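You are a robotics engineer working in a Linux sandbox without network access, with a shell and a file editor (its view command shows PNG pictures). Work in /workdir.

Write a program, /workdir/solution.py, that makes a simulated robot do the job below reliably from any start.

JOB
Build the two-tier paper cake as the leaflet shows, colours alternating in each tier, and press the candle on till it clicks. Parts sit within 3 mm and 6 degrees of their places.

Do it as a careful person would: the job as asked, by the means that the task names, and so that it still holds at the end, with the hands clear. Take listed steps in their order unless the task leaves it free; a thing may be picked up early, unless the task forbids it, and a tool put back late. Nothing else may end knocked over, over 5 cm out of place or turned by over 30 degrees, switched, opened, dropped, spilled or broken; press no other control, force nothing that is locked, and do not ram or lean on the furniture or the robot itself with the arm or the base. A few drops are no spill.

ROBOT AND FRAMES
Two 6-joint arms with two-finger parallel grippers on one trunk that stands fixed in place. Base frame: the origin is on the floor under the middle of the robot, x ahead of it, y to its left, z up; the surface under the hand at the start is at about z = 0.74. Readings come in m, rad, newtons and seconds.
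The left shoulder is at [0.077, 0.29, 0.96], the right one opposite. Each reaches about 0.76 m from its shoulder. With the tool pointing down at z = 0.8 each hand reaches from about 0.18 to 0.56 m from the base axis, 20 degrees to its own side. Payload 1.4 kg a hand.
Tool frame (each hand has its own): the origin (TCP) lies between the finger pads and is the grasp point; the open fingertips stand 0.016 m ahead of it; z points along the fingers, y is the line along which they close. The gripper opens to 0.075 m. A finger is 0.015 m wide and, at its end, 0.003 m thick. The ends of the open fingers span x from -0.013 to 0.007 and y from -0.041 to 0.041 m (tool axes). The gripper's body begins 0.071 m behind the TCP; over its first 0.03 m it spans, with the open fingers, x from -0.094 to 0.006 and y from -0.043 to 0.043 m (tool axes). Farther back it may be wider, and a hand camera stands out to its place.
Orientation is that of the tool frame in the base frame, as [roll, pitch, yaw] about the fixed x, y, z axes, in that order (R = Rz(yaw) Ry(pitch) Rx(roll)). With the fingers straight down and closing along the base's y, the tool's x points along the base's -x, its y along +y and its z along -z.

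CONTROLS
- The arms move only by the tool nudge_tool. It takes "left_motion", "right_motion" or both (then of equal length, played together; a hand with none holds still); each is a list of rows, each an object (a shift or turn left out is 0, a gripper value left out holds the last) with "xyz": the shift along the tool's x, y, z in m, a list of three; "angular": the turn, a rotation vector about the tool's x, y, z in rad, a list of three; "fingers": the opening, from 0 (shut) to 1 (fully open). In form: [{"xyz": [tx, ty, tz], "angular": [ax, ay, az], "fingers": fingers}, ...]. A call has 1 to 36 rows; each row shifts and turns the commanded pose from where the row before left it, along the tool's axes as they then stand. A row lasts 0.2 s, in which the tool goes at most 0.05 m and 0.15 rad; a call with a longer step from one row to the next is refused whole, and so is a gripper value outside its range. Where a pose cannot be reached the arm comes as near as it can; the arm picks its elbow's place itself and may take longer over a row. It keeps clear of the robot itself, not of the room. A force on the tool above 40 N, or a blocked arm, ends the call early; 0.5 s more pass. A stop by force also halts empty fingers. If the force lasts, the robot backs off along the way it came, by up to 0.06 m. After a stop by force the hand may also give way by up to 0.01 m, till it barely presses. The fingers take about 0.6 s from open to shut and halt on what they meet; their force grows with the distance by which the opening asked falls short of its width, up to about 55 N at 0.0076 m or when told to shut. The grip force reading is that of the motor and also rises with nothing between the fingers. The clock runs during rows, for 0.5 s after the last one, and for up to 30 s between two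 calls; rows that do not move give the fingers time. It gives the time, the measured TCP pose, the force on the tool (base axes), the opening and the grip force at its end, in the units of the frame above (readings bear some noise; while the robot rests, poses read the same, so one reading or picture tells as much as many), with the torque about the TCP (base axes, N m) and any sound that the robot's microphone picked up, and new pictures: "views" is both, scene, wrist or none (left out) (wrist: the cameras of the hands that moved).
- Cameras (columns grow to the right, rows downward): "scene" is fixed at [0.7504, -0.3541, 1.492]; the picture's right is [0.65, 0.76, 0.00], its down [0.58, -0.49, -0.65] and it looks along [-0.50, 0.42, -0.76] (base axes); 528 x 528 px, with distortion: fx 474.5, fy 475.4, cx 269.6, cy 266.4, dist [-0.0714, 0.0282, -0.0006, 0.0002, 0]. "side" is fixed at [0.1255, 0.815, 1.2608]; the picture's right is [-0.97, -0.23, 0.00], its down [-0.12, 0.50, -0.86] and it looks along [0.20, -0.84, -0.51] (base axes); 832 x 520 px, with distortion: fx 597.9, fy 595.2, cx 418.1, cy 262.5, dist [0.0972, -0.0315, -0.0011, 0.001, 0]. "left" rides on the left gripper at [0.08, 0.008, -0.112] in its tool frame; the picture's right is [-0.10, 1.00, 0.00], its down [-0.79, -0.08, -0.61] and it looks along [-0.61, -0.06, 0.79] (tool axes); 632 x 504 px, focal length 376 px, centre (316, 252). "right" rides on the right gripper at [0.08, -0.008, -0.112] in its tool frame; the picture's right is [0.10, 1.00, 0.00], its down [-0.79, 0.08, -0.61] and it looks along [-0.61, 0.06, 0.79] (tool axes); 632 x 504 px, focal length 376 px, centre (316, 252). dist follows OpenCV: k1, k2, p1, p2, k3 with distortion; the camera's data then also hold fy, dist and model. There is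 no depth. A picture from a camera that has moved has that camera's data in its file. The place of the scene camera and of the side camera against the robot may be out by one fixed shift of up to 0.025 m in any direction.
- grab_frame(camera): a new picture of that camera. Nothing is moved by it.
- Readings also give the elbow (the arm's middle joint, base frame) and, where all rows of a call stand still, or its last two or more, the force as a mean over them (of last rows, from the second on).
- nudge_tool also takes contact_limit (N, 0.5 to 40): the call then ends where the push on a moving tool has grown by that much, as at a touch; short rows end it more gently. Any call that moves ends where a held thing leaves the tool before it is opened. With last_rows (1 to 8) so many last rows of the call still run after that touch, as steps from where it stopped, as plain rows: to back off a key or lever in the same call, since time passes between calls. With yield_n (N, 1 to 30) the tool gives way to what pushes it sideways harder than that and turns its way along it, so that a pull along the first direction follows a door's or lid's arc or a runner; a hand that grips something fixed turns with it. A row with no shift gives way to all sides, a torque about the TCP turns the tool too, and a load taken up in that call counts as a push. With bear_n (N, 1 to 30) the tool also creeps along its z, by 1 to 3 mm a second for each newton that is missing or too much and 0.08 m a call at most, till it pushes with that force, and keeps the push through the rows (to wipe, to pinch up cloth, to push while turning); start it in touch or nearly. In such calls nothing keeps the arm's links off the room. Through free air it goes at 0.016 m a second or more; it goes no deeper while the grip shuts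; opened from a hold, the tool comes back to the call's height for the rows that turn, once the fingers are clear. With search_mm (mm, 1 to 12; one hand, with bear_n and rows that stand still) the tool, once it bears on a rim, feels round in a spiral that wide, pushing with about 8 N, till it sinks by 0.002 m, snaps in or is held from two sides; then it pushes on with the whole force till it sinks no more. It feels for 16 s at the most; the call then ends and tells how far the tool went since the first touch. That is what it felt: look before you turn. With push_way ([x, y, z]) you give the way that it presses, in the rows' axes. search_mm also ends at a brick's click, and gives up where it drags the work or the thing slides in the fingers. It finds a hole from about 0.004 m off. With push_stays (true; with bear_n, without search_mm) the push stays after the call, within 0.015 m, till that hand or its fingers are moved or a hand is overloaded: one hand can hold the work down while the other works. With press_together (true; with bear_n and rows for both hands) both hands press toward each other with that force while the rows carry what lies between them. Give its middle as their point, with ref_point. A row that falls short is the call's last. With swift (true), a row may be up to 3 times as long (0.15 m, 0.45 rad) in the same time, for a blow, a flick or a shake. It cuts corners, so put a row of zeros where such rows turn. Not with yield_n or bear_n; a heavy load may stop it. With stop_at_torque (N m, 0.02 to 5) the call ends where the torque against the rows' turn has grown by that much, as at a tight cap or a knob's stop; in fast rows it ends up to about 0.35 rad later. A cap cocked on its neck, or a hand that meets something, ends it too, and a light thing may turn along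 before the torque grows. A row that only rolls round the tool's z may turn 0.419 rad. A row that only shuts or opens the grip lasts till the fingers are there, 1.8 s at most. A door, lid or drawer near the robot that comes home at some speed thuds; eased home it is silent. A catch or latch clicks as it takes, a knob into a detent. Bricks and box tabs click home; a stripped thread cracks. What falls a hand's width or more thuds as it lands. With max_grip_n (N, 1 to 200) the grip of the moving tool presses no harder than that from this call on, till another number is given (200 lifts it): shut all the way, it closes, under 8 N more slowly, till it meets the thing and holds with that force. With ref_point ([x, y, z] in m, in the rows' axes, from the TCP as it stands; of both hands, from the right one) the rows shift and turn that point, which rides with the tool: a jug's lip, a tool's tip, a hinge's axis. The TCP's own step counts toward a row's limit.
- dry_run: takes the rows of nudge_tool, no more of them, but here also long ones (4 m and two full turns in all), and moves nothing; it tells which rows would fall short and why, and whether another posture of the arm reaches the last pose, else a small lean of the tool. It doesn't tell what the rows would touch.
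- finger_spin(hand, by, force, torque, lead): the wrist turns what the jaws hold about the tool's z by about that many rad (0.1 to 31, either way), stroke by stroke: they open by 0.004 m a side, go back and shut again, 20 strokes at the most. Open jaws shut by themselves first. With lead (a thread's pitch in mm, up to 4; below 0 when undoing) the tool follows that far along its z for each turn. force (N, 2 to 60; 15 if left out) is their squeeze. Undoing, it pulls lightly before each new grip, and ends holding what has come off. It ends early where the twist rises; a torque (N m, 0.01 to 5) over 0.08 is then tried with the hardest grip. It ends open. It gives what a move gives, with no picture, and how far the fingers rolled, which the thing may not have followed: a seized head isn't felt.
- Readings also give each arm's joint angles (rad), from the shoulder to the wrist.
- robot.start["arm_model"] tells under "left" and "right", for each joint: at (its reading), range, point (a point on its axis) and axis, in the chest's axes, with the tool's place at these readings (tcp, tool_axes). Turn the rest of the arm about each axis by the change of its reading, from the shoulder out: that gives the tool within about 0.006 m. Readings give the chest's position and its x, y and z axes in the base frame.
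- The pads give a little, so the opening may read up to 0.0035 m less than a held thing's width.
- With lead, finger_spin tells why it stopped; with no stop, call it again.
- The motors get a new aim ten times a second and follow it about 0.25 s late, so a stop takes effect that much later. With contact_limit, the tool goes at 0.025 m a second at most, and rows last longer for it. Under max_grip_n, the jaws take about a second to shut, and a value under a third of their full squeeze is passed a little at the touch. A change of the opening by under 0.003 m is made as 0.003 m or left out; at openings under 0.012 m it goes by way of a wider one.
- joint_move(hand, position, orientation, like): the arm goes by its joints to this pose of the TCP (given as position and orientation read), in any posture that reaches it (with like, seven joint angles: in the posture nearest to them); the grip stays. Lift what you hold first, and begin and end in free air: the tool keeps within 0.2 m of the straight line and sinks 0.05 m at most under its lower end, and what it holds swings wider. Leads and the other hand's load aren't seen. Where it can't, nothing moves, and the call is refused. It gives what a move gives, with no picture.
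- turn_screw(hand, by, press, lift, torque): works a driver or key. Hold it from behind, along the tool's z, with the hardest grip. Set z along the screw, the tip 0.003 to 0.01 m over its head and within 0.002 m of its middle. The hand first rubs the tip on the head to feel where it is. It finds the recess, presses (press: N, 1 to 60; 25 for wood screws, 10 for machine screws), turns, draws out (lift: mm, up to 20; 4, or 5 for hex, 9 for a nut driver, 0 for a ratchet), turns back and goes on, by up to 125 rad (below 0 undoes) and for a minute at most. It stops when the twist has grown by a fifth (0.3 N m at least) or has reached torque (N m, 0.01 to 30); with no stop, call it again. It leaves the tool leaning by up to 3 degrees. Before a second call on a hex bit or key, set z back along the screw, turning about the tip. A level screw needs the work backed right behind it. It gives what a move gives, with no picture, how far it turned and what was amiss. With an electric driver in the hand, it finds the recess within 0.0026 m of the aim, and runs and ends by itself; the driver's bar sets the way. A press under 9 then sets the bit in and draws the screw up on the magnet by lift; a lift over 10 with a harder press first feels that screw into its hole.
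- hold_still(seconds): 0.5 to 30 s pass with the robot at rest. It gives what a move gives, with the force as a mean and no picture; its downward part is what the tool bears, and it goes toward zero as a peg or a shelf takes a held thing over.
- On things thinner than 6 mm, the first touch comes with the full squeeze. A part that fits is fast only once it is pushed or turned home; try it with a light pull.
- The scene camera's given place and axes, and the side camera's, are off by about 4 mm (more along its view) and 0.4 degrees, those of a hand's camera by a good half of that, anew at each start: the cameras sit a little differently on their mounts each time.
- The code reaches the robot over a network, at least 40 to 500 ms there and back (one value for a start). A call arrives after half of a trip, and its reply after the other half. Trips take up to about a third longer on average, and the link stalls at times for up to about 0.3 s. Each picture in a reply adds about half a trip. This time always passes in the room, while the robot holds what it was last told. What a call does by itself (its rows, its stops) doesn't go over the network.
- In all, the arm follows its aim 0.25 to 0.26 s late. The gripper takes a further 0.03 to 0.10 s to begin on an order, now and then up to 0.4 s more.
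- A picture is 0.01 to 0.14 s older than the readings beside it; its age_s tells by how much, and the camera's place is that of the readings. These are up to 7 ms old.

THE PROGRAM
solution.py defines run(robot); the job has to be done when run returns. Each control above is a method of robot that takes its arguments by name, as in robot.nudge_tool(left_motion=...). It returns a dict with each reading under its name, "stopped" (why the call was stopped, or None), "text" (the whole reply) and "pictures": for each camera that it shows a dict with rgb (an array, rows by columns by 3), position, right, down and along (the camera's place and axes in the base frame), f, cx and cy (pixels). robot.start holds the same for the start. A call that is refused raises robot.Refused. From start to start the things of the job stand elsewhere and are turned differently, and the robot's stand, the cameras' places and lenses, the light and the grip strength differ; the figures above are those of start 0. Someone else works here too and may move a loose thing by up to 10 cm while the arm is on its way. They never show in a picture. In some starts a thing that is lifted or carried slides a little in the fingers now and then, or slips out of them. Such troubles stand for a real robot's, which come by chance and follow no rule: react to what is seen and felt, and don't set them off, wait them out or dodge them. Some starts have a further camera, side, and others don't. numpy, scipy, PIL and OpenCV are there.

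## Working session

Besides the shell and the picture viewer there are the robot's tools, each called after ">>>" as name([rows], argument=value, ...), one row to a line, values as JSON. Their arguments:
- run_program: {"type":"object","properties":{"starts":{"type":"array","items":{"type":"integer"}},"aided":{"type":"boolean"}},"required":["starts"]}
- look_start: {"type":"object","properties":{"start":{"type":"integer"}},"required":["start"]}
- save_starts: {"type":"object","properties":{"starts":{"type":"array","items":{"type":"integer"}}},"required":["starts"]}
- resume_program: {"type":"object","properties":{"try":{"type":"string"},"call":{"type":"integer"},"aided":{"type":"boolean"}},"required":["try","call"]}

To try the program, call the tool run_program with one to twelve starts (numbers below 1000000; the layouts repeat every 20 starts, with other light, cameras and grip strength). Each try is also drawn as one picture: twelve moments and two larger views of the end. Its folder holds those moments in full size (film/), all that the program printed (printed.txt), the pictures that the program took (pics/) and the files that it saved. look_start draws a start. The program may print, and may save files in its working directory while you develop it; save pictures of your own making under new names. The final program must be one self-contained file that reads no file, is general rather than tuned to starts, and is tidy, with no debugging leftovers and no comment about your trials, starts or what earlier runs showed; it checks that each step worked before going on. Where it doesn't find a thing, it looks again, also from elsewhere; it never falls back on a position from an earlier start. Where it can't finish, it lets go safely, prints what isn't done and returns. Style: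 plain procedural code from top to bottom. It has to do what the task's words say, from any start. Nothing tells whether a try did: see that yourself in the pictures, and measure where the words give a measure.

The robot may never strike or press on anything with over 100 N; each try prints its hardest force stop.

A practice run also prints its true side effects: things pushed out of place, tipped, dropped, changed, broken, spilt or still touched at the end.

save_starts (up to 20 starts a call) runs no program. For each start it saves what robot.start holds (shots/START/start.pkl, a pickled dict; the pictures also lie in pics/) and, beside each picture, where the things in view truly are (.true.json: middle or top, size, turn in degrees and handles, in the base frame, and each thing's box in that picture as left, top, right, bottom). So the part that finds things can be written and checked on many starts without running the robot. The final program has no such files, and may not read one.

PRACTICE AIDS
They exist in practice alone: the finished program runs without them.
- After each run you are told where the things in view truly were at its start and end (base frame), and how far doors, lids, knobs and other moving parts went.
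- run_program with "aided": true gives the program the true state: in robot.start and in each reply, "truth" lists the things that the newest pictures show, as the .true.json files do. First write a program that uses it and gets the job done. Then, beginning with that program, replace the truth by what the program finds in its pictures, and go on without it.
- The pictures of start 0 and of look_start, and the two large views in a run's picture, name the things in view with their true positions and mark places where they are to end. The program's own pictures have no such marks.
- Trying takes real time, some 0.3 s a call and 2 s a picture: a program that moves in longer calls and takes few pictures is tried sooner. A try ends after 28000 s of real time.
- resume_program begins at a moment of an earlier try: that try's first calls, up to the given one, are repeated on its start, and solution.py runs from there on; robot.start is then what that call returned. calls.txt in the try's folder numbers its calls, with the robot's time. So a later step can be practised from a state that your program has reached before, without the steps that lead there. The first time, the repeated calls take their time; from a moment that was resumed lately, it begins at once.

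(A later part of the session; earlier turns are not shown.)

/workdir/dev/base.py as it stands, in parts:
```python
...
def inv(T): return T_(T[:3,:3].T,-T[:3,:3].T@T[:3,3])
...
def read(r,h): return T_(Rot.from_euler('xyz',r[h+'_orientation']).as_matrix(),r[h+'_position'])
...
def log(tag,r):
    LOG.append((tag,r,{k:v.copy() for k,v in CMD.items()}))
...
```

View /workdir/tmp/m.png

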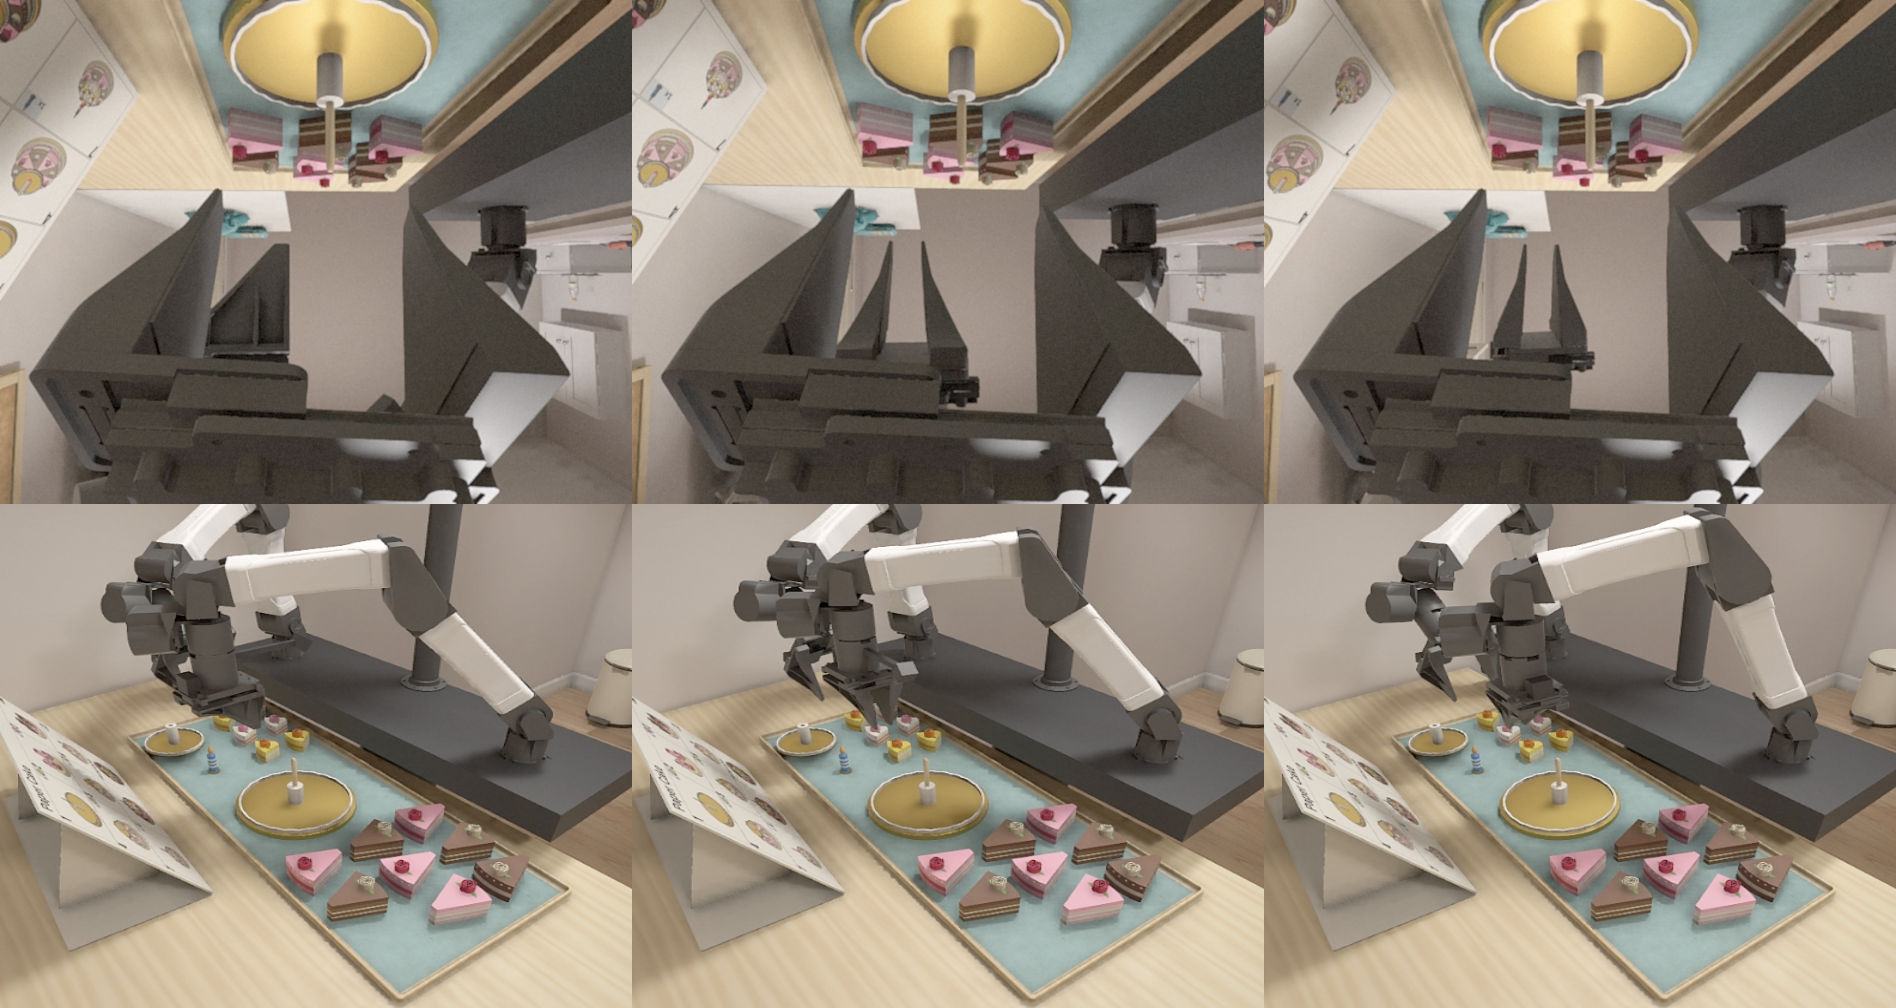

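```bash
mkdir -p /workdir/src; cd /workdir/src; cat > p1_geometry.py <<'E'
"""Build the two-tier paper cake and press the candle on.

The hand cameras fit outline models of the parts. One Kalman filter holds the poses of the
parts together with the errors of both arms, so every picture also calibrates the arm.
Lengths are in millimetres and angles in radians.
"""
import cv2
import numpy as np
from numpy.linalg import inv, norm
from scipy.spatial.transform import Rotation

HANDS = ("left", "right")
UP = np.array([0.0, 0.0, 1.0])
NONE = np.zeros(3)
DEGREE = np.pi / 180
TRAY_HEIGHT = 745.0

state = {}


# ---------------------------------------------------------------- frames

def rotation(vector):
    return cv2.Rodrigues(np.array(vector, float))[0]


def rotation_vector(matrix):
    return Rotation.from_matrix(matrix[:3, :3]).as_rotvec()


def frame(place=NONE, turn=NONE):
    pose = np.eye(4)
    pose[:3, :3] = rotation(turn) if np.ndim(turn) == 1 else turn
    pose[:3, 3] = place
    return pose


def shifted(pose, shift):
    return frame(shift) @ pose


def carried(pose, points):
    return np.asarray(points) @ pose[:3, :3].T + pose[:3, 3]


def skew(v):
    return np.array([[0, -v[2], v[1]], [v[2], 0, -v[0]], [-v[1], v[0], 0]])


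def adjoint(pose):
    """Map a small shift and turn in the axes of pose to a twist about the base origin."""
    matrix = np.zeros((6, 6))
    matrix[:3, :3] = matrix[3:, 3:] = pose[:3, :3]
    matrix[:3, 3:] = skew(pose[:3, 3]) @ pose[:3, :3]
    return matrix


def angle_about(axis, a, b):
    return np.arctan2(axis @ skew(a) @ b, a @ b - (a @ axis) * (b @ axis))


def wrapped(angle):
    return (angle + np.pi) % (2 * np.pi) - np.pi


def heading(pose):
    return np.arctan2(pose[1, 0], pose[0, 0])


def tilt(pose):
    return np.arccos(np.clip(pose[2, 2], -1, 1))


def between(a, b, share):
    turn = rotation_vector(a[:3, :3].T @ b[:3, :3])
    return frame(a[:3, 3] + share * (b[:3, 3] - a[:3, 3]), a[:3, :3] @ rotation(share * turn))


E
cat > p2_models.py <<'E'
# ---------------------------------------------------------------- models of the parts

# log(R/G), log(B/G) and log(G) against the tray's teal, then the spread of each
COLOURS = {
    "any": (0.00, 0.00, 0.00, 9.0, 9.0, 9.0),
    "teal": (0.00, 0.00, -0.10, 0.06, 0.06, 0.6),
    "gold": (0.45, -0.77, -0.25, 0.10, 0.13, 0.7),
    "paper": (0.23, -0.05, 0.20, 0.09, 0.11, 0.5),
    "tube": (0.23, -0.08, -0.20, 0.10, 0.14, 0.7),
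    "wood": (0.40, -0.35, -0.30, 0.13, 0.18, 0.7),
    "blue": (-0.30, 0.40, -0.60, 0.22, 0.20, 0.7),
    "flame": (0.90, -0.90, -0.30, 0.25, 0.35, 0.7),
    "finger": (0.22, -0.05, -1.60, 0.16, 0.16, 0.6),
    "pink": (0.60, 0.13, -0.05, 0.12, 0.07, 0.5),
    "pink rose": (1.30, 0.28, -1.45, 0.30, 0.16, 0.6),
    "brown": (0.55, -0.20, -0.80, 0.09, 0.08, 0.45),
    "brown rose": (0.30, -0.18, -0.20, 0.10, 0.09, 0.55),
    "yellow": (0.37, -0.90, 0.15, 0.08, 0.16, 0.45),
    "yellow rose": (0.85, -0.69, -0.75, 0.18, 0.20, 0.55),
    "white": (0.24, -0.03, 0.25, 0.07, 0.06, 0.45),
    "white rose": (0.76, 0.20, -0.75, 0.18, 0.10, 0.55),
}
COLOUR_TABLE = np.array(list(COLOURS.values()), np.float32)
COLOUR = {name: index for index, name in enumerate(COLOURS)}


def line(a, b, count, inward, facing, colour):
    """Outline samples: point, tangent, way into the coloured face, face normal, colour."""
    a, b = np.array(a, float), np.array(b, float)
    return [np.r_[a + (i + 0.5) / count * (b - a), (b - a) / norm(b - a), inward, facing, COLOUR[colour]]
            for i in range(count)]


def spokes(count, half=np.pi):
    angles = ((np.arange(count) + 0.5) / count * 2 - 1) * half
    return np.c_[np.cos(angles), np.sin(angles), np.zeros(count)]


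def circle(radius, z, count, inward, facing, colour, x=0.0, half=np.pi):
    """As line; inward is (radial, upward) and facing is radial."""
    return [np.r_[radius * out + (x, 0, z), skew(UP) @ out, inward[0] * out + inward[1] * UP,
                  facing * out, COLOUR[colour]] for out in spokes(count, half)]


def patch(radii, z, count, colour, x=0.0, half=np.pi, sign=1):
    """Samples of a level face: point and colour; a negative colour must be absent there."""
    return [np.r_[radius * out + (x, 0, z), sign * COLOUR[colour]]
            for radius in radii for out in spokes(count, half)]


def prism(corners, low, high):
    """A convex solid as planes: outward normal and offset."""
    corners = np.array(corners, float)[:, :2]
    sides = np.roll(corners, -1, 0) - corners
    normals = np.c_[sides[:, 1], -sides[:, 0]] / norm(sides, axis=1)[:, None]
    walls = np.c_[normals, np.zeros(len(corners)), (normals * corners).sum(1)]
    return np.vstack([walls, (0, 0, 1, high), (0, 0, -1, -low)])


def cylinder(radius, low, high, x=0.0, count=12):
    return prism(radius * spokes(count) + (x, 0, 0), low, high)


def wedge_model(colour, tip, corner, radius, height, rose_x):
    rose, rose_top = colour + " rose", height + 13.7
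    bend = ((radius - corner[0]) ** 2 + corner[1] ** 2) / (2 * (radius - corner[0]))
    half, count = np.arcsin(corner[1] / bend), round(radius / 4.3)
    edges = circle(bend, height, count, (-1, 0), 0, colour, radius - bend, half)
    edges += circle(bend, 0, count, (0, 1), 1, "any", radius - bend, half)
    edges += line((tip[0], -tip[1], height), (*tip, height), 3, (1, 0, 0), NONE, colour)
    edges += circle(9, rose_top, 16, (-1, 0), 0, rose, rose_x)
    faces = patch([3], rose_top, 4, rose, rose_x) + patch([6.5], rose_top, 8, rose, rose_x)
    faces += patch([radius + 5], height, 5, colour, half=0.35, sign=-1)
    for side in (-1, 1):
        a, b = np.array([tip[0], side * tip[1], 0]), np.array([corner[0], side * corner[1], 0])
        out = side * skew(UP) @ (b - a) / norm(b - a)
        top = height * UP
        edges += line(a + top, b + top, count, -out, NONE, colour) + line(a, b, count, UP, out, "any")
        for foot in (a, b):
            edges += line(foot, foot + top, 6, (0.6 * radius, 0, 0) - foot, NONE, "any")
        for share in np.linspace(0.1, 0.92, 8):
            point = a + share * (b - a) + top
            faces += [np.r_[point - 3.5 * out, COLOUR[colour]], np.r_[point + 4 * out, -COLOUR[colour]]]
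    outline = np.vstack([(*tip, 0), (tip[0], -tip[1], 0),
                         bend * spokes(5, half * 1.25) + (radius - bend, 0, 0)])
    return {"edges": np.array(edges), "faces": np.array(faces), "round": False,
            "posts": [(rose_x, 9, height + 4, rose_top, 3, rose)],
            "solids": [prism(outline, 0, height), cylinder(9, height, rose_top, rose_x)],
            "middle": np.array([(tip[0] + radius) / 2, 0, height / 2]), "size": radius * 0.53,
            "grip": np.array([rose_x, 0, height + 2.5]), "width": 18.0, "height": height}


def plate_model(radius, floor, rim, hub, hub_top):
    inner, outer, rim_top = rim
    count = round(radius * 1.25)
    edges = circle(radius, 0, count, (0, 1), 1, "any") + circle(radius, floor, count, (-1, 0), -1, "gold")
    edges += circle(outer, rim_top, count, (-1, 0), 0, "paper") + circle(inner, rim_top, count, (1, 0), 0, "paper")
    edges += circle(inner, floor, count, (-1, 0), -1, "gold")
    edges += circle(hub, hub_top, 20, (-1, 0), 0, "paper") + circle(hub, floor, 20, (1, 0), 1, "gold")
    faces = patch([inner * 0.6, inner - 7], floor, 20, "gold") + patch([hub - 3.5], hub_top, 6, "paper")
    faces += patch([radius + 8], 0, 20, "gold", sign=-1)
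    return {"edges": np.array(edges), "faces": np.array(faces), "round": True,
            "posts": [(0, hub, floor, hub_top, 10, "tube")],
            "solids": [cylinder(hub, floor, hub_top), cylinder(radius - 0.5, 0, floor - 0.5, count=24)],
            "middle": np.array([0, 0, floor]), "size": radius, "floor": floor, "rim": rim_top, "hub": hub_top}


def drum_model():
    model = plate_model(96.6, 12.1, (86.7, 90.4, 18.9), 12.5, 52.3)
    model["posts"].append((0, 4, 52.3, 113, 16, "wood"))
    model["solids"].append(cylinder(4, 52.3, 118))
    return model


def board_model():
    model = plate_model(56.2, 2.85, (52.4, 55.8, 8.9), 10.55, 50.6)
    model["edges"] = np.vstack([model["edges"], circle(4.4, 50.6, 12, (1, 0), 0, "paper")])
    return {**model, "grip": np.array([0, 0, 32.0]), "width": 21.1}


def candle_model():
    edges = circle(11, 0, 20, (0, 1), 1, "any") + circle(11, 3.85, 20, (-1, 0), -1, "gold")
    edges += circle(7.4, 3.85, 16, (0, 1), 1, "blue") + circle(7.4, 45.1, 16, (-1, 0), 0, "blue")
    faces = sum((patch([4], z, 4, "blue") for z in (12, 20, 28, 36, 43)), [])
    faces += patch([1], 58, 3, "flame") + patch([14], 4, 8, "blue", sign=-1)
    return {"edges": np.array(edges), "faces": np.array(faces), "round": True,
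            "posts": [(0, 7.4, 3.85, 45.1, 16, "tube")],
            "solids": [cylinder(7.4, 3.85, 45.1), cylinder(4, 45.1, 67), cylinder(11, 0, 3.85)],
            "middle": np.array([0, 0, 25.0]), "size": 14.0, "grip": np.array([0, 0, 18.0]), "width": 14.8}


def finger_model(side):
    inward = np.array([0, -side, 0])
    edges = line((6.5, side * 2.7, 15.5), (6.5, side * 7.5, -11.5), 12, inward, NONE, "finger")
    edges += line((6.5, side * 7.5, -11.5), (6.5, side * 18.9, -39), 11, inward, NONE, "finger")
    edges += line((6.5, 0, 15.5), (6.5, side * 2.7, 15.5), 2, -UP, NONE, "finger")
    edges += line((6.5, 0, 15.5), (-6, 0, 15.5), 5, -inward, NONE, "finger")
    edges += line((-6, 0, 15.5), (-40, side * 1.5, -24.5), 16, -inward, NONE, "finger")
    return {"edges": np.array(edges), "posts": [], "middle": NONE}


def gripper_solids(gap):
    """The fingers and the body of the gripper, in the tool frame."""
    solids = [np.array([(1, 0, 0, 7), (-1, 0, 0, 94), (0, 1, 0, 48), (0, -1, 0, 48), (0, 0, 1, -58), (0, 0, -1, 200)])]
    for side in (-1, 1):
        for thick, slope, low, high in ((5.6, 0.18, -11.5, 16), (2.8, 0.42, -60, -11.5)):
            planes = np.array([(1, 0, 0, 7), (-1, 0, 0.95, 22), (0, 0, 1, high), (0, 0, -1, -low),
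                               (0, -side, 0, -gap / 2), (0, side, slope, gap / 2 + thick)])
            solids.append(planes / norm(planes[:, :3], axis=1)[:, None])
    return solids


MODELS = {"drum": drum_model(), "board": board_model(), "candle": candle_model(),
          "finger+": finger_model(1), "finger-": finger_model(-1)}
MODELS.update({name: wedge_model(name, (12.2, 5.07), (78.55, 32.59), 85, 39.7, 68.9) for name in ("pink", "brown")})
MODELS.update({name: wedge_model(name, (11.6, 6.06), (45.27, 25.47), 52, 31.7, 36.3) for name in ("yellow", "white")})
KIT = ["drum"] + 4 * ["pink"] + 4 * ["brown"] + ["board"] + 3 * ["yellow"] + 3 * ["white"] + ["candle"]


E
cat > p3_arms.py <<'E'
# ---------------------------------------------------------------- arms

# The errors of an arm, as the filter holds them.
OFFSET, SAG, STAND, PLAY, MOUNT = slice(0, 6), slice(6, 12), slice(12, 18), slice(18, 24), slice(24, 30)
ERROR_SPREAD = np.r_[[0.035] * 6, 0, 2e-5, 3e-5, 8e-5, 8e-5, 0, [20] * 3, [0.012] * 3,
                     [0.6] * 3, [0.0035] * 3, [1.5] * 3, [0.003] * 3]
ARM_SIZE = len(ERROR_SPREAD)
JOINTS = [0, 1, 3, 4, 5, 6]
LEAST_BEND = 0.25


def read_pose(reply, hand):
    turn = Rotation.from_euler("xyz", reply[hand + "_orientation"]).as_matrix()
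    return frame(1000 * np.array(reply[hand + "_position"]), turn)


def load_arm(start, hand):
    model, chest, picture = start["arm_model"][hand], np.array(start["chest position"]), start["pictures"][hand]
    axes = np.array(model["axis"])[JOINTS]
    axes /= norm(axes, axis=1)[:, None]
    points = 1000 * (np.array(model["point"])[JOINTS] + chest)
    tool = Rotation.from_matrix(np.transpose(model["tool_axes"])).as_matrix()
    lens = Rotation.from_matrix(np.transpose([picture["right"], picture["down"], picture["along"]])).as_matrix()
    first = HANDS.index(hand) * ARM_SIZE
    return {"at": np.array(model["at"])[JOINTS], "range": np.array(model["range"])[JOINTS],
            "axes": axes, "points": points, "tool": frame(1000 * (model["tcp"] + chest), tool),
            "wrist": points[5] + axes[5] * (axes[5] @ (points[4] - points[5])),
            "mount": inv(read_pose(start, hand)) @ frame(1000 * np.array(picture["position"]), lens),
            "errors": np.zeros(ARM_SIZE), "columns": slice(first, first + ARM_SIZE),
            "command": read_pose(start, hand), "colour": None}


def chain(arm, joints):
    """The tool's pose by the arm model, and the twist of each joint."""
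    pose, twists = np.eye(4), np.zeros((6, 6))
    for i, (axis, point) in enumerate(zip(arm["axes"], arm["points"])):
        twists[3:, i] = pose[:3, :3] @ axis
        twists[:3, i] = skew(carried(pose, point)) @ twists[3:, i]
        turn = rotation(axis * (joints[i] - arm["at"][i]))
        pose = pose @ frame(point - turn @ point, turn)
    return pose @ arm["tool"], twists


def model_joints(arm, tool):
    """Invert chain. A pose beyond reach is drawn in; also give by how much."""
    (swing, pitch, _, _, yaw, roll), points = arm["axes"], arm["points"]
    motion = tool @ inv(arm["tool"])
    wrist = carried(motion, arm["wrist"]) - points[0]
    base = angle_about(swing, arm["wrist"] - points[0], wrist)
    back = rotation(-base * swing)
    turn = back @ motion[:3, :3]
    total = angle_about(pitch, skew(pitch) @ roll, skew(pitch) @ turn @ roll)
    turn = rotation(-total * pitch) @ turn
    fifth = angle_about(yaw, roll, turn @ roll)
    sixth = angle_about(roll, yaw, rotation(-fifth * yaw) @ turn @ yaw)
    upper, fore = points[2] - points[1], points[3] - points[2]
    span = points[0] + back @ wrist + rotation(total * pitch) @ (points[3] - arm["wrist"]) - points[1]
    squares, product = upper @ upper + fore @ fore, 2 * norm(upper) * norm(fore)
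    room = np.sqrt(max(squares + product * np.cos(LEAST_BEND) - span[2] ** 2, 1.0))
    short = max(norm(span[:2]) - room, 0.0)
    span[:2] *= 1 - short / norm(span[:2])
    elbow = np.arccos(np.clip((span @ span - squares) / product, -1, 1)) - angle_about(pitch, upper, fore)
    shoulder = angle_about(pitch, upper + rotation(elbow * pitch) @ fore, span)
    joints = arm["at"] + (base, shoulder, elbow, total - shoulder - elbow, fifth, sixth)
    return wrapped(joints), short


def levers(arm, joints):
    """How fast each joint lifts the gripper's weight."""
    pose, twists = chain(arm, joints)
    return twists[2] - skew(carried(pose, (-40, 0, -100)))[2] @ twists[3:]


def corrections(arm):
    errors, shoulder = arm["errors"], frame(arm["points"][0])
    return shoulder @ frame(*errors[STAND].reshape(2, 3)) @ inv(shoulder), frame(*errors[PLAY].reshape(2, 3))


def true_tool(arm, joints):
    """The tool's true pose at these readings, and its twist for each error of the arm."""
    lever, (stand, play) = levers(arm, joints), corrections(arm)
    pose, twists = chain(arm, joints + arm["errors"][OFFSET] + arm["errors"][SAG] * lever)
    pose, twists = stand @ pose @ play, adjoint(stand) @ twists
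    return pose, np.hstack([twists, twists * lever, adjoint(frame(arm["points"][0])), adjoint(pose), np.zeros((6, 6))])


def joints_for(arm, tool):
    """Invert true_tool; also give how far the pose lies beyond reach."""
    stand, play = corrections(arm)
    joints, short = model_joints(arm, inv(stand) @ tool @ inv(play))
    joints = joints - arm["errors"][OFFSET]
    return joints - arm["errors"][SAG] * levers(arm, joints), short


def joint_room(arm, joints):
    return min((joints - arm["range"][:, 0]).min(), (arm["range"][:, 1] - joints).min())


def joints_now(hand):
    return model_joints(state[hand], read_pose(state["reply"], hand))[0]


def tool_now(hand):
    return true_tool(state[hand], joints_now(hand))[0]


def gap_now(hand):
    return 1000 * state["reply"][hand + "_finger_gap"]


E
cat > /workdir/dev/t_ik.py <<'E'
import pickle,time
exec(''.join(open('/workdir/src/'+f).read() for f in('p1_geometry.py','p2_models.py','p3_arms.py')))
np.set_printoptions(precision=4,suppress=True,linewidth=160)
rng=np.random.default_rng(0)
for s in (0,6,13):
  d=pickle.load(open(f'/workdir/shots/{s}/start.pkl','rb'))
  for h in HANDS:
    a=load_arm(d,h);E=[];P=[];t=time.time()
    for i in range(200):
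        q=np.array([rng.uniform(-.8,1.2),rng.uniform(0,1.3),rng.uniform(.55,2.2),rng.uniform(-.2,1.5),rng.uniform(1,2.1),rng.uniform(-2,2)])
        T=chain(a,q)[0];q2,sh=model_joints(a,T);E.append(np.abs(q2-q));P.append(norm(chain(a,q2)[0][:3,3]-T[:3,3]))
    print(s,h,np.median(E,0),np.max(E,0),np.max(P),np.median(P),(time.time()-t)/200)
    a['errors']=rng.normal(size=30)*ERROR_SPREAD;q=np.array([.3,.8,1.2,1.1,1.6,.5]);T,Jm=true_tool(a,q);print(joints_for(a,T)[0]-q)
E
cd /workdir; OMP_NUM_THREADS=1 python3 dev/t_ik.py; python3 -c "
import pickle
G=pickle.load(open('tmp/ba3.pkl','rb'))[0];print({k:round(float(v)*1e3,2) for k,v in G.items()})"
```

```text
0 left [0. 0. 0. 0. 0. 0.] [0.     0.0001 0.0002 0.0001 0.     0.    ] 0.012181152393053793 0.006000196861830875 0.00030508756637573245
[-0. -0. -0.  0. -0. -0.]
0 right [0.0001 0.     0.     0.     0.     0.    ] [0.0001 0.0003 0.0004 0.0002 0.0001 0.0001] 0.060914686204895645 0.028375992398145436 0.0003042137622833252
[ 0.0001 -0.      0.     -0.      0.      0.0001]
6 left [0.     0.     0.     0.0001 0.     0.    ] [0.0001 0.0002 0.0004 0.0002 0.0001 0.0001] 0.04612326902760034 0.02230881524719957 0.000300370454788208
[ 0.     -0.     -0.      0.0001 -0.      0.    ]
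6 right [0. 0. 0. 0. 0. 0.] [0.0001 0.0001 0.0002 0.0001 0.     0.    ] 0.015032919618188397 0.008181788780867557 0.0002965128421783447
[0.     0.     0.0002 0.0001 0.     0.    ]
13 left [0.     0.     0.0001 0.     0.     0.    ] [0.0001 0.0004 0.0008 0.0004 0.0001 0.0001] 0.053992558371846876 0.030545067780687156 0.00029832720756530764
[-0. -0.  0.  0. -0. -0.]
13 right [0. 0. 0. 0. 0. 0.] [0.     0.0001 0.0002 0.0001 0.     0.    ] 0.019359220258925794 0.009856187555215203 0.0002992784976959229
[-0.     -0.      0.0001 -0.0001  0.     -0.    ]
{'Lxi': 12.19, 'Lyi': 5.07, 'Lxo': 78.55, 'Lyo': 32.59, 'LR': 84.95, 'LH': 39.34, 'Lrx': 68.87, 'Lrr': 8.99, 'LrH': 52.92, 'Sxi': 11.61, 'Syi': 6.06, 'Sxo': 45.27, 'Syo': 25.47, 'SR': 52.01, 'SH': 31.63, 'Srx': 36.33, 'Srr': 9.05, 'SrH': 44.84, 'DR': 96.34, 'Dt': 12.11, 'DRi': 86.73, 'DRo': 90.36, 'Dh': 18.93, 'Dhr': 12.57, 'DhH': 52.29, 'Ddr': 3.97, 'DdH': 116.48, 'BR': 55.93, 'Bt': 2.85, 'BRi': 52.41, 'BRo': 55.78, 'Bh': 8.93, 'Bhr': 10.56, 'BhH': 50.61, 'Bor': 4.4, 'CR': 10.95, 'Ct': 3.85, 'Cr': 7.42, 'CH': 45.14, 'Cf': 67.0, 'Fx': 6.84, 'Fz': 15.85, 'Ft0': 2.67, 'Fh1': 27.06, 'Ft1': 7.52, 'Ft2': 22.09, 'Fw': -5.81, 'Fw2': -40.13, 'Fin': 1.49}
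```

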